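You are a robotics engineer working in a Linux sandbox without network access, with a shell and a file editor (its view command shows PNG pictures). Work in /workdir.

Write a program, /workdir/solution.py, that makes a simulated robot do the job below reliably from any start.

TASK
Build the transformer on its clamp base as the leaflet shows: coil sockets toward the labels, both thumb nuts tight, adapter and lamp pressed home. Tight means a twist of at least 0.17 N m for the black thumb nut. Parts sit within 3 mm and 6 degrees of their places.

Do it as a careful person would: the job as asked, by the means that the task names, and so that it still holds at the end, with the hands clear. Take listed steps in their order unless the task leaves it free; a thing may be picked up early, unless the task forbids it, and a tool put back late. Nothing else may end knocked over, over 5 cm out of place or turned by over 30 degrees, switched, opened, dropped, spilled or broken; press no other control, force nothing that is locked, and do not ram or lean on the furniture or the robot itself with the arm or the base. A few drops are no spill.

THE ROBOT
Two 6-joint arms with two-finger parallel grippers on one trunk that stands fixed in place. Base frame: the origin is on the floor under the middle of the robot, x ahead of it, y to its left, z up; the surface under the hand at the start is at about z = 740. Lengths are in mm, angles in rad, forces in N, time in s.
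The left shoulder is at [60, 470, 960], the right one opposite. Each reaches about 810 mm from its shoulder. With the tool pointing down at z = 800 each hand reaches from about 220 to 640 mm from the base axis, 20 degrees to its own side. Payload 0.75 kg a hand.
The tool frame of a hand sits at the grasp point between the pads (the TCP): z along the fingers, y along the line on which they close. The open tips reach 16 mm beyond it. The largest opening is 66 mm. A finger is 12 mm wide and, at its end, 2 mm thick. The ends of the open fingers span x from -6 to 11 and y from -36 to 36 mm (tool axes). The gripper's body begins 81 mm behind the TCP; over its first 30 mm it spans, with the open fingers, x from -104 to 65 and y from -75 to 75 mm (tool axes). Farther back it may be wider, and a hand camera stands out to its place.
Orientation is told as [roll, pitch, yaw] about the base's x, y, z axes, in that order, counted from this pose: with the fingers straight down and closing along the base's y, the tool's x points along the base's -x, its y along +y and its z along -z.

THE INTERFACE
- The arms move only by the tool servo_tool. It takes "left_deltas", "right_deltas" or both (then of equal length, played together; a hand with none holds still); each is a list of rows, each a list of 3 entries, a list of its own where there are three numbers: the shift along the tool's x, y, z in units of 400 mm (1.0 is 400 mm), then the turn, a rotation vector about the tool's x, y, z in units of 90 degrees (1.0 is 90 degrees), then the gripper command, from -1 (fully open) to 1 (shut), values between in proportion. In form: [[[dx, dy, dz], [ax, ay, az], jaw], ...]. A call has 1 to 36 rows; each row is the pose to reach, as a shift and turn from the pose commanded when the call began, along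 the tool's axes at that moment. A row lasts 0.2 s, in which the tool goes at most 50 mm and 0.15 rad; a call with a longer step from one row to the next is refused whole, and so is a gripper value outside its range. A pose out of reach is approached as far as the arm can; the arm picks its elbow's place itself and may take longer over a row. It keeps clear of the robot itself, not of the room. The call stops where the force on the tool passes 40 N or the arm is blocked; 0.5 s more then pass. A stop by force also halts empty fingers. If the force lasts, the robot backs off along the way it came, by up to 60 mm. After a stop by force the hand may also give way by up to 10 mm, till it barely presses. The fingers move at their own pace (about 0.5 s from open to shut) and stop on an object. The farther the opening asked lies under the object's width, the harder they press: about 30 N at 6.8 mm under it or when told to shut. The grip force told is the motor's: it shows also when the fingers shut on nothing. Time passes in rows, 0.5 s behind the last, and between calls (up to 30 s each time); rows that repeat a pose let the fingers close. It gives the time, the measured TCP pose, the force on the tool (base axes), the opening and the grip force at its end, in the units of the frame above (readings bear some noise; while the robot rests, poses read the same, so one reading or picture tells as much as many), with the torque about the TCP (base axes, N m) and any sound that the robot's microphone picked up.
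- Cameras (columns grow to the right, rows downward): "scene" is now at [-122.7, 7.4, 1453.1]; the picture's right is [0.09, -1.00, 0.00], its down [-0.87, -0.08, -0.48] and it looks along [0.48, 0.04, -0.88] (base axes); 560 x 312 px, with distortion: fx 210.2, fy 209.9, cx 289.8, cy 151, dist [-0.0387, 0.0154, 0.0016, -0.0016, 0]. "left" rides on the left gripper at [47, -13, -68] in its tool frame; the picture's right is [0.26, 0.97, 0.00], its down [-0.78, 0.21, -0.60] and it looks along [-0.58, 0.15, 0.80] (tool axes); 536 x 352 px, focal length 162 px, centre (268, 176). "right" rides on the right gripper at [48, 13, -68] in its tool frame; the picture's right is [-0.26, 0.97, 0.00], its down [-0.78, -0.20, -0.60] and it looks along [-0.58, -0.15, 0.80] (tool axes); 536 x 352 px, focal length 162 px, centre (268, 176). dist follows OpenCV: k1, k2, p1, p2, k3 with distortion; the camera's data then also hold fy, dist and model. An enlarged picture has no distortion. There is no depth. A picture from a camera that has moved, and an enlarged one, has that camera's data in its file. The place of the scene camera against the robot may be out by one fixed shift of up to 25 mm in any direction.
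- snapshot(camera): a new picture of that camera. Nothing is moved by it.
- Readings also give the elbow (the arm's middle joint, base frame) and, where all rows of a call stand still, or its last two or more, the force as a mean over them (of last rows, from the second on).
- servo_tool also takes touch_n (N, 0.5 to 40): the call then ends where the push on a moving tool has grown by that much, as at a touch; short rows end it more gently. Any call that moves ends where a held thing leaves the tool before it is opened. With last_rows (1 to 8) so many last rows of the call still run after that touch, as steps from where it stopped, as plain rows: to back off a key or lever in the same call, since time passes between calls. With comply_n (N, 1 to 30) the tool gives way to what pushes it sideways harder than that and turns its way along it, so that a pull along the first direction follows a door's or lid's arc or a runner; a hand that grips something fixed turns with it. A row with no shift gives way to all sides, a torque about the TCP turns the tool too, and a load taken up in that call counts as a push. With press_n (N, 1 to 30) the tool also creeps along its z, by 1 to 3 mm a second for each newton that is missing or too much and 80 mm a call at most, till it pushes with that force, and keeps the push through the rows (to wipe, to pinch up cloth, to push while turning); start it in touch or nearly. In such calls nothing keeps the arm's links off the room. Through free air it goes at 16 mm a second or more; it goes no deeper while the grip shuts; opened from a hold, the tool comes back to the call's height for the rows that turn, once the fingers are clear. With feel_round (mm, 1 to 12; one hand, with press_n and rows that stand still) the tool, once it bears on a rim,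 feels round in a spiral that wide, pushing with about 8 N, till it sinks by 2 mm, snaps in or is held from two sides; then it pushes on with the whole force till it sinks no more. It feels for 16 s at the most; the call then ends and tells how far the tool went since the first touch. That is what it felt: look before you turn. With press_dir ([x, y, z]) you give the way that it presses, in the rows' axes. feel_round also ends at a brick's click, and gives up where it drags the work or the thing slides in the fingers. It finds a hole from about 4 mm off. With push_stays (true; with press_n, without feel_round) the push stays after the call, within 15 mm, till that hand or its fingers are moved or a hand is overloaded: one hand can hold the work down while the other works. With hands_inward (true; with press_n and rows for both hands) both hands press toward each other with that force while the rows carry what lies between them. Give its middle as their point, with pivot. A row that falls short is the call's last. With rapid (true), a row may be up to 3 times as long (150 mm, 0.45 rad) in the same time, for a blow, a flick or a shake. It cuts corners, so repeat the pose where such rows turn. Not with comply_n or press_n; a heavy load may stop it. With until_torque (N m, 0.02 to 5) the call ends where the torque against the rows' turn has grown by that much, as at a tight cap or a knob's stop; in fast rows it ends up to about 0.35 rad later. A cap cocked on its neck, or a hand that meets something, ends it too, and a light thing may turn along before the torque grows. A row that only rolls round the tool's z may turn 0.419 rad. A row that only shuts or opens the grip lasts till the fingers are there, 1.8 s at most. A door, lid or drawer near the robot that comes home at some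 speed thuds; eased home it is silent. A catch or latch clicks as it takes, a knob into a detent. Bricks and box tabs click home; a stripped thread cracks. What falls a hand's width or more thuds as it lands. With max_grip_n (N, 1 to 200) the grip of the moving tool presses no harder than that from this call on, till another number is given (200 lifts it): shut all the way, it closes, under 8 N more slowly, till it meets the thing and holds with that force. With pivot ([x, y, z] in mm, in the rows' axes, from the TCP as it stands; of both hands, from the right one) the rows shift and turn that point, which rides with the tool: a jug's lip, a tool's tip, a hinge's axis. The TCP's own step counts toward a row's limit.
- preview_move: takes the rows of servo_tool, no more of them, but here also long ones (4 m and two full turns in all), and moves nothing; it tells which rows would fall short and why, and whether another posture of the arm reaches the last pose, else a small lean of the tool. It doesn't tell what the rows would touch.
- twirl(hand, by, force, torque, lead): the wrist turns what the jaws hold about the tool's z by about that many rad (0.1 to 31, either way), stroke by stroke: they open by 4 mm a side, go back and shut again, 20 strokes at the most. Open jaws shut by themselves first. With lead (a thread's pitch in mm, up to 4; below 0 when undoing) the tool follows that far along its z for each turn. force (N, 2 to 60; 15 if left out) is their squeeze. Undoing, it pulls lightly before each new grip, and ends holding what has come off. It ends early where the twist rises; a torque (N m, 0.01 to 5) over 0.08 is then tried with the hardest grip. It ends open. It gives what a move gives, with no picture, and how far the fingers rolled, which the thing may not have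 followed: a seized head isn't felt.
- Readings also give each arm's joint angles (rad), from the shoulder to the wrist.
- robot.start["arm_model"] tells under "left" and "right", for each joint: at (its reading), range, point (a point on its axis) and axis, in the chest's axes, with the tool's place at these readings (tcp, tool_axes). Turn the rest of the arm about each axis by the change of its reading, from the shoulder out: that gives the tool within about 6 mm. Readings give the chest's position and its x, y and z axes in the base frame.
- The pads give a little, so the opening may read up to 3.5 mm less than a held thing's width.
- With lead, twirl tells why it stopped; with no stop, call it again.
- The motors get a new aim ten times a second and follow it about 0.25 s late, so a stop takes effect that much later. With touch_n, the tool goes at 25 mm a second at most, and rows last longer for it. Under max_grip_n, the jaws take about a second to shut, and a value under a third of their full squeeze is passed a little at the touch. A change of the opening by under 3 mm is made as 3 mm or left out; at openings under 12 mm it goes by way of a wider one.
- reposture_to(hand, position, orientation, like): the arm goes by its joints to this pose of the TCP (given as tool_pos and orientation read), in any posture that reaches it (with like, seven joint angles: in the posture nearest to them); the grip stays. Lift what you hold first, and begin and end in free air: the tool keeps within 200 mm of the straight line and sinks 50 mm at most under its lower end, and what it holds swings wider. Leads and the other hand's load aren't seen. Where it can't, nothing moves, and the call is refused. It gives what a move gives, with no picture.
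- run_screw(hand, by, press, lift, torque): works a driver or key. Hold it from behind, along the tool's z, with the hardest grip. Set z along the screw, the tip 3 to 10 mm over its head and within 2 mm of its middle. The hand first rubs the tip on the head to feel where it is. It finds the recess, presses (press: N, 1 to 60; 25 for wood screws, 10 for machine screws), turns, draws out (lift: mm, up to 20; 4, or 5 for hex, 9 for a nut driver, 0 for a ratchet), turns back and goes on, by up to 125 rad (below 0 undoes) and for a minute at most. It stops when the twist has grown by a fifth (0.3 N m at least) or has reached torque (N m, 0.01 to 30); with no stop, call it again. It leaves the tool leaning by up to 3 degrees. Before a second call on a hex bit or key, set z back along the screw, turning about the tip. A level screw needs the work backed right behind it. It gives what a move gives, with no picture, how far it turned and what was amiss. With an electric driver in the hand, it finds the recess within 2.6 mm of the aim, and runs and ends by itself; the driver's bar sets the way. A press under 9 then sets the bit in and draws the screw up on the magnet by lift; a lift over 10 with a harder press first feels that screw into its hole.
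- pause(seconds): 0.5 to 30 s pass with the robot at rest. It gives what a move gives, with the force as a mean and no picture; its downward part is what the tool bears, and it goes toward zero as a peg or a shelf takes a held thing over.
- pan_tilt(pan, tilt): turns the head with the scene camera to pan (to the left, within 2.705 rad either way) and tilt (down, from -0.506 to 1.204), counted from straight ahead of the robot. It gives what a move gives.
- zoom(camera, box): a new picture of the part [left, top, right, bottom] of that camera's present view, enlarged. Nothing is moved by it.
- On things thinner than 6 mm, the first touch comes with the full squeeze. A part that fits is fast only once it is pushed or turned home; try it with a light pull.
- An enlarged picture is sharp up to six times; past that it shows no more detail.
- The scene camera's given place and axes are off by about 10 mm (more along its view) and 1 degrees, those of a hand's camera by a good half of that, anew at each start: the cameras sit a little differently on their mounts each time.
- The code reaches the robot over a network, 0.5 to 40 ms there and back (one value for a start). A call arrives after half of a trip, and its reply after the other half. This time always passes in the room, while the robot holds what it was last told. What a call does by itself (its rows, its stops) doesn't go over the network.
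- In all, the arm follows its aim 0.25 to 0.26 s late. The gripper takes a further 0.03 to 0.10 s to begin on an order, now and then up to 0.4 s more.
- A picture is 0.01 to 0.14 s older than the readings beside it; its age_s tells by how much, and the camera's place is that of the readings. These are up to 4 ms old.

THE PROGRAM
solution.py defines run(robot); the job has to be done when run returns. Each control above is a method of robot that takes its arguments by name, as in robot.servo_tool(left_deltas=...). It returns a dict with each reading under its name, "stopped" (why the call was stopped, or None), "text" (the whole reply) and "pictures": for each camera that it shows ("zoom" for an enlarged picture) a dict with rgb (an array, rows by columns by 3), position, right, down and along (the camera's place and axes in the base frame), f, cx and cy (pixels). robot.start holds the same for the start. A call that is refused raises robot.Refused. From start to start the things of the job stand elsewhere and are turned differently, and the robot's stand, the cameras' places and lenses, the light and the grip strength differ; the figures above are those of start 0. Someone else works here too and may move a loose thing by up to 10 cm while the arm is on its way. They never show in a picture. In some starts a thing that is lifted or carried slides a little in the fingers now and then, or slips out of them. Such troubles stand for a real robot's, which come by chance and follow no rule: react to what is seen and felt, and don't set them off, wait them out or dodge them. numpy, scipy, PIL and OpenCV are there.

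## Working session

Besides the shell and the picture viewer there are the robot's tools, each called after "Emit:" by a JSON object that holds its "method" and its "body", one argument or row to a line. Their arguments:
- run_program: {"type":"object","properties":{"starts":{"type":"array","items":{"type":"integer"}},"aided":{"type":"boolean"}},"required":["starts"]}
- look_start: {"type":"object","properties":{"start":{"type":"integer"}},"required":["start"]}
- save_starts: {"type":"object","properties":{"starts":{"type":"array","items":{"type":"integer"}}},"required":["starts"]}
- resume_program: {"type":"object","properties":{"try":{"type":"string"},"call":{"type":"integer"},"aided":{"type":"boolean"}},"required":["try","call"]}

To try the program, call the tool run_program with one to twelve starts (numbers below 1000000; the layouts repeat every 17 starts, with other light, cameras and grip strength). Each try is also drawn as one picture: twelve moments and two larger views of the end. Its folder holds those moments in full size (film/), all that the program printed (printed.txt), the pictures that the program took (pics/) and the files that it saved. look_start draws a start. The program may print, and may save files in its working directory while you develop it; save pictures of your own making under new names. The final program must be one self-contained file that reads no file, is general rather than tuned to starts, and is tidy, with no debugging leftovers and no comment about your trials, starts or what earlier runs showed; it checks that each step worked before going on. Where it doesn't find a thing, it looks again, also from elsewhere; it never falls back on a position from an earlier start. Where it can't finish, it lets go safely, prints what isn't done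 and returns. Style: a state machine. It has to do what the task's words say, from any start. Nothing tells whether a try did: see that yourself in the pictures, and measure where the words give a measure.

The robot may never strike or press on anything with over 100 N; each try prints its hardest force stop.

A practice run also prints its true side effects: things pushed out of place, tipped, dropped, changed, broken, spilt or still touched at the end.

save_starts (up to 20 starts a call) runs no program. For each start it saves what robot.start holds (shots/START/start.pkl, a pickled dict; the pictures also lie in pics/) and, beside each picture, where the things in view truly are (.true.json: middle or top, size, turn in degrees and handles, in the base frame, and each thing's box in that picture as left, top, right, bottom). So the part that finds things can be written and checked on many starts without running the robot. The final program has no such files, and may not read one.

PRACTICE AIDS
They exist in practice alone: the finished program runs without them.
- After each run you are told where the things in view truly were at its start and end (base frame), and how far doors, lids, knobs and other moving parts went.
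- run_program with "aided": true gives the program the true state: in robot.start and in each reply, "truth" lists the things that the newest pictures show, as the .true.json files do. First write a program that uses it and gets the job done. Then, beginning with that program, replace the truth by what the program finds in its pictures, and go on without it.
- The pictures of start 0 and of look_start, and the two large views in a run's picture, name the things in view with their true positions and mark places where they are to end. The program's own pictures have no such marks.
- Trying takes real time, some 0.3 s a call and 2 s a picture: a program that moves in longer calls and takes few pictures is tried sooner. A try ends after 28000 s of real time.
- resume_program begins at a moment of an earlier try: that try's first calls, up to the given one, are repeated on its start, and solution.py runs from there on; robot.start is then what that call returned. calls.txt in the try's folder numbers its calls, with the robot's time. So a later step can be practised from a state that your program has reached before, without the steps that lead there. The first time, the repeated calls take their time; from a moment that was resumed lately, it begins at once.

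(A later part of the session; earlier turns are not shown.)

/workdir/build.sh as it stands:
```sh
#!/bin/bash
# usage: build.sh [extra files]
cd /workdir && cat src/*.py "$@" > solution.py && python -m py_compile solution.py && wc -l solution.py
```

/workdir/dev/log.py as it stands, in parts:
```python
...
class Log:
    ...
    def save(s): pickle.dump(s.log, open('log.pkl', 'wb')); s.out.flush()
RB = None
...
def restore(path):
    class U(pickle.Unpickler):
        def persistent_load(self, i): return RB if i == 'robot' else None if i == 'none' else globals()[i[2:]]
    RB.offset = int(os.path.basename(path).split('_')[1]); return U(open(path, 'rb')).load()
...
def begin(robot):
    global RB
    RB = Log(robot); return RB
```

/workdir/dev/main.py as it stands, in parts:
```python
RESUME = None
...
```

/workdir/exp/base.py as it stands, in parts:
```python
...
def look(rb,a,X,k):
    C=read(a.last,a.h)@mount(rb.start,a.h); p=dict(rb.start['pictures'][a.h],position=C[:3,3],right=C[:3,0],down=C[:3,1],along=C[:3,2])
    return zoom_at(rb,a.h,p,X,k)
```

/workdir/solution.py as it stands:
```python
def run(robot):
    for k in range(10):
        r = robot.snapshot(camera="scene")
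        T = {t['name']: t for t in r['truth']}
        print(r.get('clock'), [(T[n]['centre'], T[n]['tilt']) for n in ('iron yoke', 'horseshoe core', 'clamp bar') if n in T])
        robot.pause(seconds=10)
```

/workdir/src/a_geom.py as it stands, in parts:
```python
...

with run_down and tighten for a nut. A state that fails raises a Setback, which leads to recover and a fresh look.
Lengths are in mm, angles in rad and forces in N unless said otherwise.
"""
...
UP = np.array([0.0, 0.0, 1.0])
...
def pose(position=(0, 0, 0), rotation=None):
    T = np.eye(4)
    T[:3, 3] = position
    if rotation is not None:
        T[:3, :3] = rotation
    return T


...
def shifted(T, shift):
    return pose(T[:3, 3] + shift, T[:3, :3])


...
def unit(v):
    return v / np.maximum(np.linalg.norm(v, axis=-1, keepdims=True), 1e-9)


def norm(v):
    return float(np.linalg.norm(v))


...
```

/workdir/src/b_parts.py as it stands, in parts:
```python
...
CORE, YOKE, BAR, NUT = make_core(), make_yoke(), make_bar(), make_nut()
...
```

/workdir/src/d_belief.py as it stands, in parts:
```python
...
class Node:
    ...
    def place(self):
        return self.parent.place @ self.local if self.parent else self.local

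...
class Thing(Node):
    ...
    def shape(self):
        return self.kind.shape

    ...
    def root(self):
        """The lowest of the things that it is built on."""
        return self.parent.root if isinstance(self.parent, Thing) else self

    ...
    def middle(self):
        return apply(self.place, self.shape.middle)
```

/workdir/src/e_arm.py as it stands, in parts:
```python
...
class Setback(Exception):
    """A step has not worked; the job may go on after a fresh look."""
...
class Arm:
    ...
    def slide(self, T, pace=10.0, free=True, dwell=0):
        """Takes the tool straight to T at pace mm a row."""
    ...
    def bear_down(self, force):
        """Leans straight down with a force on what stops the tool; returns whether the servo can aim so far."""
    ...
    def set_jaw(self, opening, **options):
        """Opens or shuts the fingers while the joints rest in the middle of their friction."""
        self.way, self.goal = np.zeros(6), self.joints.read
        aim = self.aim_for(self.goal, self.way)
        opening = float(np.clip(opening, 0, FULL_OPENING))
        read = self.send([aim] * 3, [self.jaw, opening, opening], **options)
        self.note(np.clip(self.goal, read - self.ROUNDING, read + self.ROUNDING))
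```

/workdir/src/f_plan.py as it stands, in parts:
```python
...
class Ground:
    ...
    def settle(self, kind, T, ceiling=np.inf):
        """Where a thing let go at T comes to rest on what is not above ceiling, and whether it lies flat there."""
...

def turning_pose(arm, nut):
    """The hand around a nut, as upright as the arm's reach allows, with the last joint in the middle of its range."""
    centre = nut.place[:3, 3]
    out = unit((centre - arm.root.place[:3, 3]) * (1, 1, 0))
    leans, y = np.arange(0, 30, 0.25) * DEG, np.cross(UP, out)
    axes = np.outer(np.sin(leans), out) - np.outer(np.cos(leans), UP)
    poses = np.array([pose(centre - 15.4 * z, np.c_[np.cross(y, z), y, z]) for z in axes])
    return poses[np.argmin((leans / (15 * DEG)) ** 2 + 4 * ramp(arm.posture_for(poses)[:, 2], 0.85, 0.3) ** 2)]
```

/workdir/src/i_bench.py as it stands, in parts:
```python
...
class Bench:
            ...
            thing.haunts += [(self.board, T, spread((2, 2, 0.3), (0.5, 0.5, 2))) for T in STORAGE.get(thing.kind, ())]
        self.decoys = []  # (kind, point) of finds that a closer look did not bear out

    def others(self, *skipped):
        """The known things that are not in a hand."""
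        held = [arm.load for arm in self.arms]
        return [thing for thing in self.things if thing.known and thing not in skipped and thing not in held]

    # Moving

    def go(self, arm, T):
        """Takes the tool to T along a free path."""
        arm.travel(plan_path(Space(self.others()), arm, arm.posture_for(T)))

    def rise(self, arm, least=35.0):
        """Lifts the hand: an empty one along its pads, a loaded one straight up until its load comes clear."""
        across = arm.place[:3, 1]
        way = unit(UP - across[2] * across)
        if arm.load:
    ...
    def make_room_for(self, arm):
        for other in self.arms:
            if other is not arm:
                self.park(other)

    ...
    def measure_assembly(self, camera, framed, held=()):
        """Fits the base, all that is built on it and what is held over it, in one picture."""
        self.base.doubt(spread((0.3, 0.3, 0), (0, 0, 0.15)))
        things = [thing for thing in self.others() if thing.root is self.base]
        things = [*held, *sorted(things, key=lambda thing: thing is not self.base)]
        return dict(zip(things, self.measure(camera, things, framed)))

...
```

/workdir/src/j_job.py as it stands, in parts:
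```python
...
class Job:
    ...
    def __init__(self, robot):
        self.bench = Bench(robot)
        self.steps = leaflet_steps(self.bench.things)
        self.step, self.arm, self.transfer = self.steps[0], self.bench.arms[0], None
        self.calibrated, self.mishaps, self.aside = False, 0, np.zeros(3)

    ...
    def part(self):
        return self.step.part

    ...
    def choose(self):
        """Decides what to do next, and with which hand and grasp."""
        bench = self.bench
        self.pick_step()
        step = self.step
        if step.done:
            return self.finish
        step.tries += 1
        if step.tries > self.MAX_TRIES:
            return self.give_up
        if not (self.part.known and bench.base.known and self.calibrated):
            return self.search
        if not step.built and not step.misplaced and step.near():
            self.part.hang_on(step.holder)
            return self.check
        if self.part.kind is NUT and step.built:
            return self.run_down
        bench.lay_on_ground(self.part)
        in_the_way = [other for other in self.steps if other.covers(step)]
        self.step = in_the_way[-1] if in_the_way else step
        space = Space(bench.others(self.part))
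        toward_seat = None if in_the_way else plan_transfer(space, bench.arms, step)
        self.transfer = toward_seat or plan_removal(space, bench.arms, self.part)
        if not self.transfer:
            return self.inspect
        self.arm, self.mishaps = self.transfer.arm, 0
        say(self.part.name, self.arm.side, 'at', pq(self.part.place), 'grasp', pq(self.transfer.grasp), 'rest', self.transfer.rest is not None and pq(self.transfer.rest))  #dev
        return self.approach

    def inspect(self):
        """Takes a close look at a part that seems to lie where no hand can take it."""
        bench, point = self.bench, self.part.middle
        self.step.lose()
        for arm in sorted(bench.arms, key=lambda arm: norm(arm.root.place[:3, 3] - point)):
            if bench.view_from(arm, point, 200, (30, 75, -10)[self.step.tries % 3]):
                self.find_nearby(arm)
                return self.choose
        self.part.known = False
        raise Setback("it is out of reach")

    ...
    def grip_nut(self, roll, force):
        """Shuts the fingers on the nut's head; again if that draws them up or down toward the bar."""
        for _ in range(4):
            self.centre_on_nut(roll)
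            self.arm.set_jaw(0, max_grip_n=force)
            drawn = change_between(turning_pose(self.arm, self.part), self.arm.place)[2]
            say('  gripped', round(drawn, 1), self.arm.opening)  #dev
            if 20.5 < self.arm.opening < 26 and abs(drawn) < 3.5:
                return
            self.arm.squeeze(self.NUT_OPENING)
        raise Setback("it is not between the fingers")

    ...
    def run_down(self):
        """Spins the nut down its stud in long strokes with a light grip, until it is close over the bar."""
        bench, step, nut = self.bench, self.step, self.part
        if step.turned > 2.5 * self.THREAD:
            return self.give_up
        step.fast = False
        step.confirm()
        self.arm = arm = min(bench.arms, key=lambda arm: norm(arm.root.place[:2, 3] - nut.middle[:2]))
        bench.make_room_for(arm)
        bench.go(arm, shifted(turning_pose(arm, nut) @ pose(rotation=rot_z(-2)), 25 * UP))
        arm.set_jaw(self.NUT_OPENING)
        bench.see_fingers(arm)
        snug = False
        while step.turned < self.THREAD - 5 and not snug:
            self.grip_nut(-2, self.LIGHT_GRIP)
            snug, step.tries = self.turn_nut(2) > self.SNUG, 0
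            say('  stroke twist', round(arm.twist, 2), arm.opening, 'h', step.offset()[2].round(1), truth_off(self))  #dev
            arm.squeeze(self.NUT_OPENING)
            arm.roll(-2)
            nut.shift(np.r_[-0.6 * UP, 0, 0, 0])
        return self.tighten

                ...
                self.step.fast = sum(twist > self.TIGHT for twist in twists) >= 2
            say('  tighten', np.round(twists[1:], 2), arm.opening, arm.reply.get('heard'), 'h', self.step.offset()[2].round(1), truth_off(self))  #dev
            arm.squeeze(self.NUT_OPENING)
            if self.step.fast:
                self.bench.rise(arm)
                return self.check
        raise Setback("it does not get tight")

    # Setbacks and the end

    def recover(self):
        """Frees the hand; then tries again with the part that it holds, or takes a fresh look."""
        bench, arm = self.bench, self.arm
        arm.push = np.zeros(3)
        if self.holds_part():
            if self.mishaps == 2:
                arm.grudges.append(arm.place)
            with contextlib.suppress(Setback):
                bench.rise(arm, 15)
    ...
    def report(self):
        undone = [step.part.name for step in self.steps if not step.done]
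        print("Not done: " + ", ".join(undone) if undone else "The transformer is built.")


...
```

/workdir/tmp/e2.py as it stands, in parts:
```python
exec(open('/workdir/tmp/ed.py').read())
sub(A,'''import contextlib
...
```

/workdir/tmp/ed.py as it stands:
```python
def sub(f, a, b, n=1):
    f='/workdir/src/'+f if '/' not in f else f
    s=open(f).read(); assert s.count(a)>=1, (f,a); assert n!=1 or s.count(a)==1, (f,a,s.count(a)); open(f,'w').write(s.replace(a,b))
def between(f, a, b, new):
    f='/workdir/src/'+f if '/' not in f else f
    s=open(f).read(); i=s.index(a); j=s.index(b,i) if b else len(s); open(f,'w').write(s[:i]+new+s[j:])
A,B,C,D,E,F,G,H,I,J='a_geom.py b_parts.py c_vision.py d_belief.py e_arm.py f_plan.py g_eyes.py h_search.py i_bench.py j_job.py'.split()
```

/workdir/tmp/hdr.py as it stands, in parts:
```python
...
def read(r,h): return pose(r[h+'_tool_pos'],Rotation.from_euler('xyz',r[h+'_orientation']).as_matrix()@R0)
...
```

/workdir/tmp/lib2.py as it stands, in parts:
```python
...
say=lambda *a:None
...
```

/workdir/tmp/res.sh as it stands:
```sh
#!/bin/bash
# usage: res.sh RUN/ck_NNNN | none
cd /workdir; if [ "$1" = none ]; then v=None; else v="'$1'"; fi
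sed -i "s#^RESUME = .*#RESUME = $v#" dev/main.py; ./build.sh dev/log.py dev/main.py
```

```bash
cd /workdir && ls runs/052_start110 | grep ck_ | tail -3; ls runs/043_start84 runs/043_start83 runs/042_start73 runs/042_start72 runs/043_start87| grep ck_ | awk -F_ '$2>700' | tr '\n' ' '; cat > exp/settle.py <<'E'
def stack(tag):
    r = RB.snapshot(camera="scene"); T = RB.truth
    print(tag, r.get('clock'), [(T[n][0]['centre'], T[n][0]['tilt']) for n in ('clamp base', 'iron yoke', 'horseshoe core', 'clamp bar', 'red coil')])
def run(robot):
    rb = begin(robot)
    job = restore(glob.glob('/workdir/runs/' + RESUME + '*')[0]); bench = job.bench
    stack('before')
    bar = job.steps[4].part
    arm = job.arm
    out = unit((bar.middle - arm.root.place[:3, 3]) * (1, 1, 0)); y = np.cross(UP, out)
    z = np.sin(0.3) * out - np.cos(0.3) * UP; R = np.c_[np.cross(y, z), y, z]
    T = pose(bar.middle + 5 * UP - R @ FINGERTIP, R)
    bench.go(arm, shifted(T, 25 * UP)); arm.set_jaw(0); stack('over')
    arm.slide(shifted(T, 5 * UP), 5, dwell=1); stack('5')
    arm.slide(shifted(T, 1 * UP), 2, dwell=1); stack('1')
    arm.slide(shifted(T, -3 * UP), 2, free=False, dwell=1); stack('-3'); print(arm.reply[arm.side + '_ft_force'])
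    arm.bear_down(10); stack('10 N'); print(arm.reply[arm.side + '_ft_force'])
    arm.push = np.zeros(3); bench.rise(arm); stack('after')
    rb.save()
E
sed -i "s#^RESUME = .*#RESUME = '052_start110/ck_0910'#" dev/main.py; ./build.sh dev/log.py dev/main.py exp/settle.py
```

```text
ck_0875_align.pkl
ck_0893_press.pkl
ck_0910_choose.pkl
ck_0717_choose.pkl ck_0732_align.pkl ck_0751_press.pkl ck_0772_choose.pkl ck_0800_choose.pkl ck_0814_align.pkl ck_0832_press.pkl ck_0840_align.pkl ck_0858_press.pkl ck_0875_choose.pkl ck_0711_press.pkl ck_0732_choose.pkl ck_0716_choose.pkl ck_0731_align.pkl ck_0750_press.pkl ck_0773_choose.pkl ck_0790_align.pkl ck_0808_press.pkl ck_0825_choose.pkl ck_0701_choose.pkl ck_0715_align.pkl ck_0733_press.pkl ck_0750_choose.pkl ck_0804_tighten.pkl ck_0837_choose.pkl ck_0843_choose.pkl ck_0857_align.pkl ck_0875_press.pkl ck_0896_choose.pkl ck_0913_align.pkl ck_0932_press.pkl ck_0949_choose.pkl 2817 solution.py
```

Emit:
{"method": "resume_program", "body": {
  "try": "052_start110",
  "call": 910,
  "aided": true
}}

```text
start 110: the program crashed; ended at 1061 s after 4 calls; force stops 0; side effects: none; picture: runs/054_start110/film.png
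truly, at the start (base frame, mm): horseshoe core middle [452.0, 256.0, 784.0], turned 8.0 degrees; iron yoke middle [301.0, 202.0, 759.0], turned -106.0 degrees; clamp bar middle [522.0, 265.0, 764.0], turned -90.0 degrees; blue coil middle [412.0, -173.0, 771.0], turned 105.0 degrees; red coil middle [432.0, -95.0, 771.0], turned -90.0 degrees; black thumb nut middle [567.0, -92.0, 756.0], turned -164.0 degrees; black thumb nut middle [345.0, -170.0, 756.0], turned 90.0 degrees; coax adapter middle [461.0, -276.0, 748.0], turned -95.0 degrees; white lamp module middle [578.0, 51.0, 755.0], turned 2.0 degrees; clamp base middle [445.0, 70.0, 813.0], turned -90.0 degrees; transformer kit board middle [435.0, 70.0, 754.0], turned -90.0 degrees
truly, at the end (base frame, mm): horseshoe core middle [444.0, 70.0, 798.0], turned 90.0 degrees; iron yoke middle [443.0, 70.0, 843.0], turned 90.0 degrees; clamp bar middle [445.0, 69.0, 858.0], turned 90.0 degrees; blue coil middle [431.0, 106.0, 805.0], turned -90.0 degrees; red coil middle [432.0, 34.0, 805.0], turned -89.0 degrees; black thumb nut middle [445.0, 152.0, 871.0], turned -74.0 degrees; black thumb nut middle [445.0, -12.0, 871.0], turned -65.0 degrees; coax adapter middle [407.0, 106.0, 815.0], turned 90.0 degrees; white lamp module middle [407.0, 34.0, 817.0], turned 91.0 degrees; clamp base middle [445.0, 70.0, 813.0], turned -90.0 degrees; transformer kit board middle [435.0, 70.0, 754.0], turned -90.0 degrees; transformer leaflet middle [731.0, 127.0, 873.0], turned -91.0 degrees; orange resistor module middle [528.0, 598.0, 767.0], turned -90.0 degrees; brown resistor module middle [529.0, 643.0, 767.0], turned -90.0 degrees; link module middle [579.0, 598.0, 767.0], turned -90.0 degrees; transistor module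 middle [529.0, 688.0, 767.0], turned -90.0 degrees
before None [([445.0, 70.0, 813.0], 0), ([443.0, 70.0, 843.0], 1), ([444.0, 70.0, 798.0], 1), ([445.0, 69.0, 858.0], 0), ([432.0, 34.0, 805.0], 1)]
over None [([445.0, 70.0, 813.0], 0), ([443.0, 70.0, 843.0], 1), ([444.0, 70.0, 798.0], 1), ([445.0, 69.0, 858.0], 0), ([432.0, 34.0, 805.0], 1)]
Traceback (most recent call last):
  File "solution.py", line 2812, in run
    arm.slide(shifted(T, 5 * UP), 5, dwell=1); stack('5')
    ~~~~~~~~~^^^^^^^^^^^^^^^^^^^^^^^^^^^^^^^^
  File "solution.py", line 1085, in slide
    raise Setback(f"the {self.side} arm cannot reach")
<run_path>.Setback: the right arm cannot reach
```

```bash
cd /workdir && python - <<'E'
s=open('exp/settle.py').read()
s=s.replace("arm = job.arm\n","arm = min(bench.arms, key=lambda arm: norm(arm.root.place[:2, 3] - bar.middle[:2])); bench.make_room_for(arm)\n")
open('exp/settle.py','w').write(s)
E
./build.sh dev/log.py dev/main.py exp/settle.py
```

```text
2817 solution.py
```

Emit:
{"method": "resume_program", "body": {
  "try": "052_start110",
  "call": 910,
  "aided": true
}}

```text
start 110: the program ran to its end; ended at 1075 s after 16 calls; force stops 0; side effects: none; picture: runs/055_start110/film.png
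truly, at the start (base frame, mm): horseshoe core middle [452.0, 256.0, 784.0], turned 8.0 degrees; iron yoke middle [301.0, 202.0, 759.0], turned -106.0 degrees; clamp bar middle [522.0, 265.0, 764.0], turned -90.0 degrees; blue coil middle [412.0, -173.0, 771.0], turned 105.0 degrees; red coil middle [432.0, -95.0, 771.0], turned -90.0 degrees; black thumb nut middle [567.0, -92.0, 756.0], turned -164.0 degrees; black thumb nut middle [345.0, -170.0, 756.0], turned 90.0 degrees; coax adapter middle [461.0, -276.0, 748.0], turned -95.0 degrees; white lamp module middle [578.0, 51.0, 755.0], turned 2.0 degrees; clamp base middle [445.0, 70.0, 813.0], turned -90.0 degrees; transformer kit board middle [435.0, 70.0, 754.0], turned -90.0 degrees
truly, at the end (base frame, mm): horseshoe core middle [445.0, 70.0, 798.0], turned 90.0 degrees; iron yoke middle [445.0, 70.0, 843.0], turned 90.0 degrees; clamp bar middle [445.0, 69.0, 858.0], turned 90.0 degrees; blue coil middle [432.0, 106.0, 805.0], turned -90.0 degrees; red coil middle [432.0, 34.0, 805.0], turned -89.0 degrees; black thumb nut middle [445.0, 152.0, 871.0], turned -74.0 degrees; black thumb nut middle [445.0, -12.0, 871.0], turned -65.0 degrees; coax adapter middle [408.0, 106.0, 815.0], turned 90.0 degrees; white lamp module middle [408.0, 34.0, 817.0], turned 91.0 degrees; clamp base middle [445.0, 70.0, 813.0], turned -90.0 degrees; transformer kit board middle [435.0, 70.0, 754.0], turned -90.0 degrees; transformer leaflet middle [731.0, 127.0, 873.0], turned -91.0 degrees
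before None [([445.0, 70.0, 813.0], 0), ([443.0, 70.0, 843.0], 1), ([444.0, 70.0, 798.0], 1), ([445.0, 69.0, 858.0], 0), ([432.0, 34.0, 805.0], 1)]
over None [([445.0, 70.0, 813.0], 0), ([443.0, 70.0, 843.0], 1), ([444.0, 70.0, 798.0], 1), ([445.0, 69.0, 858.0], 0), ([432.0, 34.0, 805.0], 1)]
5 None [([445.0, 70.0, 813.0], 0), ([443.0, 70.0, 843.0], 1), ([444.0, 70.0, 798.0], 1), ([445.0, 69.0, 858.0], 0), ([432.0, 34.0, 805.0], 1)]
1 None [([445.0, 70.0, 813.0], 0), ([444.0, 70.0, 843.0], 1), ([444.0, 70.0, 798.0], 1), ([445.0, 69.0, 858.0], 0), ([432.0, 34.0, 805.0], 2)]
-3 None [([445.0, 70.0, 813.0], 0), ([445.0, 70.0, 843.0], 0), ([445.0, 70.0, 798.0], 0), ([445.0, 69.0, 858.0], 0), ([432.0, 34.0, 805.0], 1)]
[2.3, -3.4, 11.7]
10 N None [([445.0, 70.0, 813.0], 0), ([445.0, 70.0, 843.0], 0), ([445.0, 70.0, 798.0], 0), ([445.0, 69.0, 858.0], 0), ([432.0, 34.0, 805.0], 1)]
[6.3, -6.4, 21.3]
after None [([445.0, 70.0, 813.0], 0), ([445.0, 70.0, 843.0], 0), ([445.0, 70.0, 798.0], 0), ([445.0, 69.0, 858.0], 0), ([432.0, 34.0, 805.0], 1)]
```

```bash
cd /workdir && cat > tmp/e3.py <<'E'
exec(open('/workdir/tmp/ed.py').read())
sub(F,'''def turning_pose(arm, nut):
    """The hand around a nut, as upright as the arm's reach allows, with the last joint in the middle of its range."""
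    centre = nut.place[:3, 3]
''','''def upright_pose(arm, centre):
    """The hand with its fingertips just past a point, as upright as the reach allows, and not rolled."""
''')
sub(J,'turning_pose(arm, nut)','upright_pose(arm, nut.middle)',2)
sub(J,'turning_pose(self.arm, self.part)','upright_pose(self.arm, self.part.middle)')
sub(J,'''        self.arm = arm = min(bench.arms, key=lambda arm: norm(arm.root.place[:2, 3] - nut.middle[:2]))
''','''        self.arm = arm = bench.arms_near(nut.middle)[0]
''')
sub(J,'''        for arm in sorted(bench.arms, key=lambda arm: norm(arm.root.place[:3, 3] - point)):
''','''        for arm in bench.arms_near(point):
''')
sub(I,'''    # Moving

''','''    def arms_near(self, point):
        """Both arms, the nearer one first."""
        return sorted(self.arms, key=lambda arm: norm(arm.root.place[:3, 3] - point))

    # Moving

''')
sub(J,'''        if step.done:
            return self.finish
''','''        if step.done:
            return self.finish if self.settled else self.settle
''')
sub(J,'''self.calibrated, self.mishaps, self.aside = False, 0, np.zeros(3)''','''self.calibrated, self.settled, self.mishaps, self.aside = False, False, 0, np.zeros(3)''')
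sub(J,'''    # Setbacks and the end

''','''    # The end, and setbacks

    def settle(self):
        """Leans lightly on the bar, since pressing the modules may have left the core tilted under it."""
        bench, bar = self.bench, next(step.part for step in self.steps if step.part.kind is BAR)
        self.arm = arm = bench.arms_near(bar.middle)[0]
        self.settled = True
        bench.make_room_for(arm)
        bench.go(arm, upright_pose(arm, bar.middle + 35 * UP))
        if bench.measure_assembly(self.camera, [bench.base, bar])[bench.base] == 0:
            raise Setback("the base is not where it was")
        arm.set_jaw(0)
        arm.slide(upright_pose(arm, bar.middle + 12 * UP), 5, dwell=1)
        arm.slide(upright_pose(arm, bar.middle + 3 * UP), 2, free=False, dwell=8)
        say('  settled', arm.reply[arm.side + '_ft_force'])  #dev
        bench.rise(arm)
        return self.finish

''')
sub(A,'''with run_down and tighten for a nut. A state that fails raises a Setback, which leads to recover and a fresh look.
''','''with run_down and tighten for a nut, and it ends with settle, finish and report. A state that fails raises a
Setback, which leads to recover and a fresh look.

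''')
E
python tmp/e3.py; python - <<'E'
exec(open('/workdir/tmp/lib2.py').read())
print(NUT.shape.middle, BAR.shape.middle)
E
tmp/res.sh none
```

```text
[0. 0. 0.] [0. 0. 0.]
2819 solution.py
```

Emit:
{"method": "run_program", "body": {
  "starts": [112,113,114,115,116,117,118,119,120,121,122,124],
  "aided": true
}}

```text
start 112: the program ran to its end; ended at 1099 s after 968 calls; force stops 0; side effects: none; picture: runs/056_start112/film.png
truly, at the start (base frame, mm): horseshoe core middle [634.0, 253.0, 775.0], turned 89.0 degrees; iron yoke middle [490.0, 316.0, 759.0], turned 33.0 degrees; clamp bar middle [572.0, 315.0, 764.0], turned -90.0 degrees; blue coil middle [476.0, -127.0, 771.0], turned 2.0 degrees; red coil middle [482.0, -45.0, 771.0], turned -90.0 degrees; black thumb nut middle [365.0, -62.0, 756.0], turned 45.0 degrees; black thumb nut middle [407.0, -110.0, 756.0], turned -18.0 degrees; coax adapter middle [490.0, -188.0, 757.0], turned 165.0 degrees; white lamp module middle [633.0, -94.0, 754.0], turned -20.0 degrees; clamp base middle [495.0, 120.0, 813.0], turned -90.0 degrees; transformer kit board middle [485.0, 120.0, 754.0], turned -90.0 degrees
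truly, at the end (base frame, mm): horseshoe core middle [495.0, 120.0, 798.0], turned 90.0 degrees; iron yoke middle [496.0, 119.0, 843.0], turned -90.0 degrees; clamp bar middle [495.0, 121.0, 858.0], turned -90.0 degrees; blue coil middle [482.0, 156.0, 805.0], turned -91.0 degrees; red coil middle [482.0, 86.0, 805.0], turned -90.0 degrees; black thumb nut middle [495.0, 202.0, 871.0], turned 82.0 degrees; black thumb nut middle [495.0, 38.0, 871.0], turned -104.0 degrees; coax adapter middle [458.0, 156.0, 815.0], turned 89.0 degrees; white lamp module middle [458.0, 86.0, 817.0], turned 90.0 degrees
core: the left arm was stopped: stopped in row 6 (left hand): the held thing left the tool; the commanded pose is now the measured one
bar: the left arm was stopped: stopped in row 5 (left hand): the held thing left the tool; the commanded pose is now the measured one
thumb nut: it is not where it was
The transformer is built.

start 113: the program ran to its end; ended at 933 s after 802 calls; force stops 0; side effects: none; picture: runs/056_start113/film.png
truly, at the start (base frame, mm): horseshoe core middle [566.0, 278.0, 784.0], turned 85.0 degrees; iron yoke middle [303.0, 257.0, 759.0], turned 114.0 degrees; clamp bar middle [522.0, 265.0, 764.0], turned -90.0 degrees; blue coil middle [433.0, -180.0, 771.0], turned -90.0 degrees; red coil middle [592.0, -210.0, 767.0], turned -9.0 degrees; black thumb nut middle [301.0, -154.0, 756.0], turned 17.0 degrees; black thumb nut middle [345.0, -170.0, 756.0], turned 90.0 degrees; coax adapter middle [503.0, -276.0, 748.0], turned -116.0 degrees; white lamp module middle [568.0, 136.0, 757.0], turned -77.0 degrees; clamp base middle [445.0, 70.0, 813.0], turned -90.0 degrees; transformer kit board middle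 [435.0, 70.0, 754.0], turned -90.0 degrees
truly, at the end (base frame, mm): horseshoe core middle [444.0, 70.0, 798.0], turned 90.0 degrees; iron yoke middle [444.0, 69.0, 843.0], turned -90.0 degrees; clamp bar middle [444.0, 71.0, 858.0], turned 90.0 degrees; blue coil middle [432.0, 106.0, 805.0], turned -90.0 degrees; red coil middle [432.0, 35.0, 805.0], turned -90.0 degrees; black thumb nut middle [445.0, -12.0, 871.0], turned 116.0 degrees; black thumb nut middle [444.0, 152.0, 871.0], turned -3.0 degrees; coax adapter middle [407.0, 106.0, 815.0], turned 90.0 degrees; white lamp module middle [407.0, 35.0, 817.0], turned 90.0 degrees; orange resistor module middle [528.0, 598.0, 767.0], turned -90.0 degrees; brown resistor module middle [529.0, 643.0, 767.0], turned -90.0 degrees; link module middle [579.0, 598.0, 767.0], turned -90.0 degrees; transistor module middle [529.0, 688.0, 767.0], turned -90.0 degrees; link module middle [580.0, 643.0, 767.0], turned -90.0 degrees
The transformer is built.

start 114: the program ran to its end; ended at 1007 s after 911 calls; force stops 0; side effects: none; picture: runs/056_start114/film.png
truly, at the start (base frame, mm): horseshoe core middle [471.0, 265.0, 784.0], turned -94.0 degrees; iron yoke middle [375.0, 265.0, 759.0], turned -90.0 degrees; clamp bar middle [522.0, 265.0, 764.0], turned -90.0 degrees; blue coil middle [433.0, -180.0, 771.0], turned -90.0 degrees; red coil middle [474.0, -95.0, 771.0], turned -91.0 degrees; black thumb nut middle [632.0, -120.0, 747.0], turned -166.0 degrees; black thumb nut middle [345.0, -170.0, 756.0], turned 90.0 degrees; coax adapter middle [382.0, -263.0, 748.0], turned -110.0 degrees; white lamp module middle [592.0, -173.0, 748.0], turned 177.0 degrees; clamp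 base middle [445.0, 70.0, 813.0], turned -90.0 degrees; transformer kit board middle [435.0, 70.0, 754.0], turned -90.0 degrees
truly, at the end (base frame, mm): horseshoe core middle [444.0, 69.0, 798.0], turned 90.0 degrees; iron yoke middle [444.0, 68.0, 843.0], turned 90.0 degrees; clamp bar middle [444.0, 69.0, 858.0], turned -90.0 degrees; blue coil middle [431.0, 105.0, 805.0], turned -90.0 degrees; red coil middle [431.0, 33.0, 805.0], turned -90.0 degrees; black thumb nut middle [444.0, 151.0, 871.0], turned 158.0 degrees; black thumb nut middle [444.0, -13.0, 871.0], turned -149.0 degrees; coax adapter middle [407.0, 105.0, 815.0], turned 90.0 degrees; white lamp module middle [407.0, 33.0, 817.0], turned 90.0 degrees; orange resistor module middle [528.0, 598.0, 767.0], turned -90.0 degrees; brown resistor module middle [529.0, 643.0, 767.0], turned -90.0 degrees; link module middle [579.0, 598.0, 767.0], turned -90.0 degrees; transistor module middle [529.0, 688.0, 767.0], turned -90.0 degrees
The transformer is built.

start 115: the program ran to its end; ended at 950 s after 820 calls; force stops 0; side effects: none; picture: runs/056_start115/film.png
truly, at the start (base frame, mm): horseshoe core middle [450.0, 265.0, 784.0], turned -90.0 degrees; iron yoke middle [314.0, 242.0, 759.0], turned 110.0 degrees; clamp bar middle [522.0, 265.0, 764.0], turned -90.0 degrees; blue coil middle [417.0, -158.0, 771.0], turned 5.0 degrees; red coil middle [541.0, -272.0, 767.0], turned 150.0 degrees; black thumb nut middle [626.0, -100.0, 747.0], turned -115.0 degrees; black thumb nut middle [345.0, -170.0, 756.0], turned 90.0 degrees; coax adapter middle [389.0, -257.0, 750.0], turned -173.0 degrees; white lamp module middle [489.0, -115.0, 757.0], turned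 109.0 degrees; clamp base middle [445.0, 70.0, 813.0], turned -90.0 degrees; transformer kit board middle [435.0, 70.0, 754.0], turned -90.0 degrees; transformer leaflet middle [737.0, 191.0, 873.0], turned -102.0 degrees
truly, at the end (base frame, mm): horseshoe core middle [445.0, 69.0, 798.0], turned 90.0 degrees; iron yoke middle [445.0, 69.0, 843.0], turned -89.0 degrees; clamp bar middle [445.0, 69.0, 858.0], turned 90.0 degrees; blue coil middle [432.0, 105.0, 805.0], turned -90.0 degrees; red coil middle [432.0, 33.0, 805.0], turned -90.0 degrees; black thumb nut middle [445.0, 151.0, 871.0], turned -80.0 degrees; black thumb nut middle [445.0, -13.0, 871.0], turned -175.0 degrees; coax adapter middle [408.0, 105.0, 815.0], turned 90.0 degrees; white lamp module middle [408.0, 33.0, 817.0], turned 90.0 degrees; orange resistor module middle [528.0, 598.0, 767.0], turned -90.0 degrees; brown resistor module middle [529.0, 643.0, 767.0], turned -90.0 degrees; link module middle [579.0, 598.0, 767.0], turned -90.0 degrees; transistor module middle [529.0, 688.0, 767.0], turned -90.0 degrees
The transformer is built.

start 116: the program ran to its end; ended at 894 s after 804 calls; force stops 0; side effects: none; picture: runs/056_start116/film.png
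truly, at the start (base frame, mm): horseshoe core middle [305.0, 121.0, 784.0], turned -93.0 degrees; iron yoke middle [598.0, 86.0, 750.0], turned -94.0 degrees; clamp bar middle [522.0, 165.0, 764.0], turned -90.0 degrees; blue coil middle [432.0, -280.0, 771.0], turned -90.0 degrees; red coil middle [589.0, -309.0, 768.0], turned 56.0 degrees; black thumb nut middle [304.0, -27.0, 756.0], turned -132.0 degrees; black thumb nut middle [345.0, -270.0, 756.0], turned 90.0 degrees; coax adapter middle [475.0, -353.0, 754.0], turned 137.0 degrees; white lamp module middle [289.0, -279.0, 754.0], turned 126.0 degrees; clamp base middle [445.0, -30.0, 813.0], turned -90.0 degrees; transformer kit board middle [435.0, -30.0, 754.0], turned -90.0 degrees; blue cloth middle [764.0, -325.0, 763.0], its own corners [[787.0, -283.0, 741.0], [835.0, -395.0, 746.0], [657.0, -360.0, 741.0], [706.0, -201.0, 747.0]], 20% lying open
truly, at the end (base frame, mm): horseshoe core middle [445.0, -30.0, 798.0], turned -90.0 degrees; iron yoke middle [445.0, -31.0, 843.0], turned -90.0 degrees; clamp bar middle [445.0, -30.0, 858.0], turned -90.0 degrees; blue coil middle [432.0, 5.0, 805.0], turned -90.0 degrees; red coil middle [432.0, -66.0, 805.0], turned -90.0 degrees; black thumb nut middle [445.0, 52.0, 871.0], turned -92.0 degrees; black thumb nut middle [445.0, -112.0, 871.0], turned -74.0 degrees; coax adapter middle [408.0, 5.0, 815.0], turned 90.0 degrees; white lamp module middle [408.0, -66.0, 817.0], turned 90.0 degrees; orange resistor module middle [528.0, 498.0, 767.0], turned -90.0 degrees; brown resistor module middle [529.0, 543.0, 767.0], turned -90.0 degrees; transistor module middle [529.0, 588.0, 767.0], turned -90.0 degrees; link module middle [579.0, 498.0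, 767.0], turned -90.0 degrees; link module middle [580.0, 543.0, 767.0], turned -90.0 degrees; orange resistor module middle [580.0, 588.0, 767.0], turned -90.0 degrees
The transformer is built.

start 117: the program ran to its end; ended at 226 s after 187 calls; force stops 0; side effects: none; picture: runs/056_start117/film.png
truly, at the start (base frame, mm): horseshoe core middle [620.0, 308.0, 750.0], turned 87.0 degrees; iron yoke middle [397.0, 285.0, 759.0], turned -73.0 degrees; clamp bar middle [522.0, 265.0, 764.0], turned -90.0 degrees; blue coil middle [411.0, -174.0, 771.0], turned -98.0 degrees; red coil middle [362.0, -92.0, 771.0], turned -82.0 degrees; black thumb nut middle [302.0, 156.0, 756.0], turned 57.0 degrees; black thumb nut middle [332.0, -260.0, 747.0], turned 123.0 degrees; coax adapter middle [431.0, -250.0, 754.0], turned -14.0 degrees; white lamp module middle [600.0, -170.0, 748.0], turned -3.0 degrees; clamp base middle [445.0, 70.0, 813.0], turned -90.0 degrees; transformer kit board middle [435.0, 70.0, 754.0], turned -90.0 degrees; blue cloth middle [764.0, -225.0, 763.0], its own corners [[787.0, -183.0, 741.0], [835.0, -295.0, 746.0], [657.0, -260.0, 741.0], [706.0, -101.0, 747.0]], 20% lying open
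truly, at the end (base frame, mm): horseshoe core middle [240.0, 272.0, 750.0], turned 81.0 degrees; iron yoke middle [397.0, 285.0, 759.0], turned -73.0 degrees; clamp bar middle [522.0, 265.0, 764.0], turned -90.0 degrees; blue coil middle [411.0, -174.0, 771.0], turned -99.0 degrees; red coil middle [362.0, -92.0, 771.0], turned -83.0 degrees; black thumb nut middle [302.0, 156.0, 756.0], turned 57.0 degrees; black thumb nut middle [332.0, -260.0, 747.0], turned 123.0 degrees; coax adapter middle [431.0, -250.0, 754.0], turned -14.0 degrees; white lamp module middle [600.0, -170.0, 748.0], turned -3.0 degrees; clamp base middle [445.0, 70.0, 813.0], turned -90.0 degrees; transformer kit board middle [435.0, 70.0, 754.0], turned -90.0 degrees
core: it is not where it was
core: it is not where it was
core: it is not where it was
core: no free path for the left arm
core: no free path for the left arm
core: no free path for the left arm
core: no free path for the left arm
core: no free path for the left arm
core: no free path for the left arm
core: no free path for the left arm
core: no free path for the left arm
core: no free path for the left arm
core: no free path for the left arm
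core: no free path for the left arm
core: no free path for the left arm
core: no free path for the left arm
core: no free path for the left arm
core: no free path for the left arm
core: no free path for the left arm
core: no free path for the left arm
core: no free path for the left arm
core: no free path for the left arm
core: no free path for the left arm
core: no free path for the left arm
core: no free path for the left arm
core: no free path for the left arm
core: no free path for the left arm
core: no free path for the left arm
core: no free path for the left arm
core: no free path for the left arm
core: no free path for the left arm
core: no free path for the left arm
core: no free path for the left arm
core: no free path for the left arm
Not done: core, blue coil, red coil, yoke, bar, thumb nut, thumb nut, adapter, lamp

start 118: the program ran to its end; ended at 924 s after 774 calls; force stops 0; side effects: none; picture: runs/056_start118/film.png
truly, at the start (base frame, mm): horseshoe core middle [524.0, 212.0, 784.0], turned 106.0 degrees; iron yoke middle [397.0, 241.0, 759.0], turned -172.0 degrees; clamp bar middle [572.0, 215.0, 764.0], turned -90.0 degrees; blue coil middle [448.0, -210.0, 771.0], turned -33.0 degrees; red coil middle [636.0, -240.0, 769.0], turned 127.0 degrees; black thumb nut middle [313.0, -326.0, 747.0], turned -161.0 degrees; black thumb nut middle [382.0, -238.0, 756.0], turned -93.0 degrees; coax adapter middle [552.0, -302.0, 754.0], turned 40.0 degrees; white lamp module middle [616.0, -316.0, 748.0], turned 75.0 degrees; clamp base middle [495.0, 20.0, 813.0], turned -90.0 degrees; transformer kit board middle [485.0, 20.0, 754.0], turned -90.0 degrees
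truly, at the end (base frame, mm): horseshoe core middle [495.0, 19.0, 798.0], turned 90.0 degrees; iron yoke middle [495.0, 19.0, 843.0], turned -90.0 degrees; clamp bar middle [495.0, 19.0, 858.0], turned -90.0 degrees; blue coil middle [482.0, 55.0, 805.0], turned -90.0 degrees; red coil middle [482.0, -16.0, 805.0], turned -90.0 degrees; black thumb nut middle [495.0, -62.0, 871.0], turned 32.0 degrees; black thumb nut middle [495.0, 102.0, 871.0], turned 136.0 degrees; coax adapter middle [458.0, 55.0, 815.0], turned 90.0 degrees; white lamp module middle [458.0, -16.0, 817.0], turned 90.0 degrees; orange resistor module middle [578.0, 548.0, 767.0], turned -90.0 degrees; brown resistor module middle [579.0, 593.0, 767.0], turned -90.0 degrees; transistor module middle [579.0, 638.0, 767.0], turned -90.0 degrees
The transformer is built.

start 119: the program ran to its end; ended at 1034 s after 897 calls; force stops 0; side effects: none; picture: runs/056_start119/film.png
truly, at the start (base frame, mm): horseshoe core middle [450.0, 265.0, 784.0], turned -90.0 degrees; iron yoke middle [334.0, 255.0, 759.0], turned 29.0 degrees; clamp bar middle [522.0, 265.0, 764.0], turned -90.0 degrees; blue coil middle [433.0, -180.0, 771.0], turned -90.0 degrees; red coil middle [437.0, -98.0, 771.0], turned 81.0 degrees; black thumb nut middle [324.0, -232.0, 756.0], turned 83.0 degrees; black thumb nut middle [345.0, -170.0, 756.0], turned 90.0 degrees; coax adapter middle [478.0, -247.0, 755.0], turned -67.0 degrees; white lamp module middle [302.0, -26.0, 757.0], turned 141.0 degrees; clamp base middle [445.0, 70.0, 813.0], turned -90.0 degrees; transformer kit board middle [435.0, 70.0, 754.0], turned -90.0 degrees
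truly, at the end (base frame, mm): horseshoe core middle [445.0, 70.0, 798.0], turned 90.0 degrees; iron yoke middle [447.0, 70.0, 843.0], turned 90.0 degrees; clamp bar middle [446.0, 69.0, 858.0], turned 90.0 degrees; blue coil middle [433.0, 106.0, 805.0], turned -91.0 degrees; red coil middle [433.0, 36.0, 805.0], turned -90.0 degrees; black thumb nut middle [445.0, -12.0, 871.0], turned -75.0 degrees; black thumb nut middle [445.0, 152.0, 871.0], turned -16.0 degrees; coax adapter middle [409.0, 106.0, 815.0], turned 89.0 degrees; white lamp module middle [409.0, 36.0, 817.0], turned 90.0 degrees; orange resistor module middle [528.0, 598.0, 767.0], turned -90.0 degrees; brown resistor module middle [528.0, 643.0, 767.0], turned -90.0 degrees; link module middle [579.0, 598.0, 767.0], turned -90.0 degrees; transistor module middle [528.0, 688.0, 767.0], turned -90.0 degrees; link module middle [579.0, 643.0, 767.0], turned -90.0 degrees
adapter: it is not where it was
The transformer is built.

start 120: the program ran to its end; ended at 889 s after 792 calls; force stops 0; side effects: none; picture: runs/056_start120/film.png
truly, at the start (base frame, mm): horseshoe core middle [308.0, -2.0, 775.0], turned 85.0 degrees; iron yoke middle [640.0, 185.0, 750.0], turned -91.0 degrees; clamp bar middle [572.0, 215.0, 764.0], turned -90.0 degrees; blue coil middle [482.0, -230.0, 771.0], turned -90.0 degrees; red coil middle [355.0, -307.0, 769.0], turned -31.0 degrees; black thumb nut middle [488.0, -173.0, 756.0], turned -48.0 degrees; black thumb nut middle [395.0, -220.0, 756.0], turned 90.0 degrees; coax adapter middle [446.0, -328.0, 748.0], turned 158.0 degrees; white lamp module middle [644.0, -246.0, 748.0], turned -44.0 degrees; clamp base middle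 [495.0, 20.0, 813.0], turned -90.0 degrees; transformer kit board middle [485.0, 20.0, 754.0], turned -90.0 degrees
truly, at the end (base frame, mm): horseshoe core middle [495.0, 20.0, 798.0], turned 90.0 degrees; iron yoke middle [496.0, 19.0, 843.0], turned -90.0 degrees; clamp bar middle [495.0, 19.0, 858.0], turned -90.0 degrees; blue coil middle [482.0, 54.0, 805.0], turned -90.0 degrees; red coil middle [483.0, -16.0, 805.0], turned -89.0 degrees; black thumb nut middle [495.0, 102.0, 871.0], turned -98.0 degrees; black thumb nut middle [495.0, -62.0, 871.0], turned -19.0 degrees; coax adapter middle [458.0, 54.0, 815.0], turned 90.0 degrees; white lamp module middle [459.0, -17.0, 817.0], turned 91.0 degrees; orange resistor module middle [578.0, 548.0, 767.0], turned -90.0 degrees; brown resistor module middle [579.0, 593.0, 767.0], turned -90.0 degrees; transistor module middle [579.0, 638.0, 767.0], turned -90.0 degrees
thumb nut: it is not where it was
The transformer is built.

start 121: the program ran to its end; ended at 974 s after 897 calls; force stops 0; side effects: none; picture: runs/056_start121/film.png
truly, at the start (base frame, mm): horseshoe core middle [500.0, 215.0, 784.0], turned -90.0 degrees; iron yoke middle [323.0, 224.0, 750.0], turned -76.0 degrees; clamp bar middle [572.0, 215.0, 764.0], turned -90.0 degrees; blue coil middle [469.0, -227.0, 771.0], turned 136.0 degrees; red coil middle [635.0, -190.0, 768.0], turned 180.0 degrees; black thumb nut middle [353.0, -153.0, 756.0], turned 128.0 degrees; black thumb nut middle [384.0, -262.0, 756.0], turned -161.0 degrees; coax adapter middle [575.0, -241.0, 779.0], turned -90.0 degrees; white lamp module middle [647.0, -281.0, 748.0], turned -111.0 degrees; clamp base middle [495.0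, 20.0, 813.0], turned -90.0 degrees; transformer kit board middle [485.0, 20.0, 754.0], turned -90.0 degrees
truly, at the end (base frame, mm): horseshoe core middle [495.0, 20.0, 798.0], turned -90.0 degrees; iron yoke middle [496.0, 20.0, 843.0], turned 90.0 degrees; clamp bar middle [495.0, 19.0, 858.0], turned -90.0 degrees; blue coil middle [482.0, 54.0, 805.0], turned -90.0 degrees; red coil middle [482.0, -16.0, 805.0], turned -89.0 degrees; black thumb nut middle [495.0, 102.0, 871.0], turned 6.0 degrees; black thumb nut middle [495.0, -62.0, 871.0], turned 63.0 degrees; coax adapter middle [458.0, 54.0, 815.0], turned -90.0 degrees; white lamp module middle [458.0, -16.0, 817.0], turned 91.0 degrees; orange resistor module middle [578.0, 548.0, 767.0], turned -90.0 degrees; brown resistor module middle [579.0, 593.0, 767.0], turned -90.0 degrees; transistor module middle [579.0, 638.0, 767.0], turned -90.0 degrees
yoke: the left arm was stopped: stopped in row 6 (left hand): the held thing left the tool; the commanded pose is now the measured one
adapter: it does not go down
The transformer is built.

start 122: the program ran to its end; ended at 931 s after 839 calls; force stops 0; side effects: none; picture: runs/056_start122/film.png
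truly, at the start (base frame, mm): horseshoe core middle [613.0, -40.0, 750.0], turned -87.0 degrees; iron yoke middle [408.0, 176.0, 759.0], turned 161.0 degrees; clamp bar middle [522.0, 165.0, 764.0], turned -90.0 degrees; blue coil middle [432.0, -280.0, 771.0], turned -90.0 degrees; red coil middle [655.0, -188.0, 762.0], turned -157.0 degrees; black thumb nut middle [272.0, -159.0, 747.0], turned 11.0 degrees; black thumb nut middle [345.0, -270.0, 756.0], turned 90.0 degrees; coax adapter middle [370.0, -336.0, 757.0], turned -126.0 degrees; white lamp module middle [559.0, -206.0, 757.0], turned 77.0 degrees; clamp base middle [445.0, -30.0, 813.0], turned -90.0 degrees; transformer kit board middle [435.0, -30.0, 754.0], turned -90.0 degrees; blue cloth middle [764.0, -325.0, 763.0], its own corners [[787.0, -283.0, 741.0], [835.0, -395.0, 746.0], [657.0, -360.0, 741.0], [706.0, -201.0, 747.0]], 20% lying open
truly, at the end (base frame, mm): horseshoe core middle [445.0, -31.0, 798.0], turned -90.0 degrees; iron yoke middle [446.0, -31.0, 843.0], turned -90.0 degrees; clamp bar middle [446.0, -31.0, 858.0], turned -90.0 degrees; blue coil middle [433.0, 4.0, 805.0], turned -90.0 degrees; red coil middle [433.0, -66.0, 805.0], turned -90.0 degrees; black thumb nut middle [446.0, 52.0, 871.0], turned 14.0 degrees; black thumb nut middle [445.0, -112.0, 871.0], turned -52.0 degrees; coax adapter middle [409.0, 4.0, 815.0], turned 90.0 degrees; white lamp module middle [408.0, -67.0, 817.0], turned 90.0 degrees; orange resistor module middle [528.0, 498.0, 767.0], turned -90.0 degrees; brown resistor module middle [529.0, 543.0, 767.0], turned -90.0 degrees; transistor module middle [529.0, 588.0, 767.0], turned -90.0 degrees; link module middle [579.0, 498.0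, 767.0], turned -90.0 degrees; link module middle [580.0, 543.0, 767.0], turned -90.0 degrees; orange resistor module middle [580.0, 588.0, 767.0], turned -90.0 degrees
red coil: the right arm was stopped: stopped in row 6 (right hand): the held thing left the tool; the commanded pose is now the measured one
The transformer is built.

start 124: the program ran to its end; ended at 858 s after 753 calls; force stops 0; side effects: none; picture: runs/056_start124/film.png
truly, at the start (base frame, mm): horseshoe core middle [400.0, 315.0, 784.0], turned -90.0 degrees; iron yoke middle [275.0, 347.0, 759.0], turned 105.0 degrees; clamp bar middle [472.0, 315.0, 764.0], turned -90.0 degrees; blue coil middle [382.0, -130.0, 771.0], turned -90.0 degrees; red coil middle [382.0, -45.0, 771.0], turned -90.0 degrees; black thumb nut middle [504.0, -50.0, 756.0], turned 75.0 degrees; black thumb nut middle [295.0, -120.0, 756.0], turned 90.0 degrees; coax adapter middle [398.0, -233.0, 748.0], turned 82.0 degrees; white lamp module middle [450.0, -51.0, 757.0], turned -47.0 degrees; clamp base middle [395.0, 120.0, 813.0], turned -90.0 degrees; transformer kit board middle [385.0, 120.0, 754.0], turned -90.0 degrees; transformer leaflet middle [659.0, 282.0, 873.0], turned -84.0 degrees; blue cloth middle [714.0, -175.0, 763.0], its own corners [[737.0, -133.0, 741.0], [785.0, -245.0, 746.0], [607.0, -210.0, 741.0], [656.0, -51.0, 747.0]], 20% lying open
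truly, at the end (base frame, mm): horseshoe core middle [394.0, 120.0, 798.0], turned -90.0 degrees; iron yoke middle [394.0, 120.0, 843.0], turned 90.0 degrees; clamp bar middle [393.0, 120.0, 858.0], turned 90.0 degrees; blue coil middle [381.0, 155.0, 805.0], turned -90.0 degrees; red coil middle [381.0, 84.0, 805.0], turned -87.0 degrees; black thumb nut middle [394.0, 202.0, 871.0], turned -21.0 degrees; black thumb nut middle [393.0, 38.0, 871.0], turned -92.0 degrees; coax adapter middle [357.0, 155.0, 815.0], turned 90.0 degrees; white lamp module middle [357.0, 82.0, 817.0], turned 93.0 degrees; orange resistor module middle [478.0, 648.0, 767.0], turned -90.0 degrees; brown resistor module middle [479.0, 693.0, 767.0], turned -90.0 degrees; link module middle [529.0, 648.0, 767.0], turned -90.0 degrees; link module middle [530.0, 693.0, 767.0], turned -90.0 degrees; transistor module middle [479.0, 738.0, 767.0], turned -90.0 degrees
The transformer is built.
```

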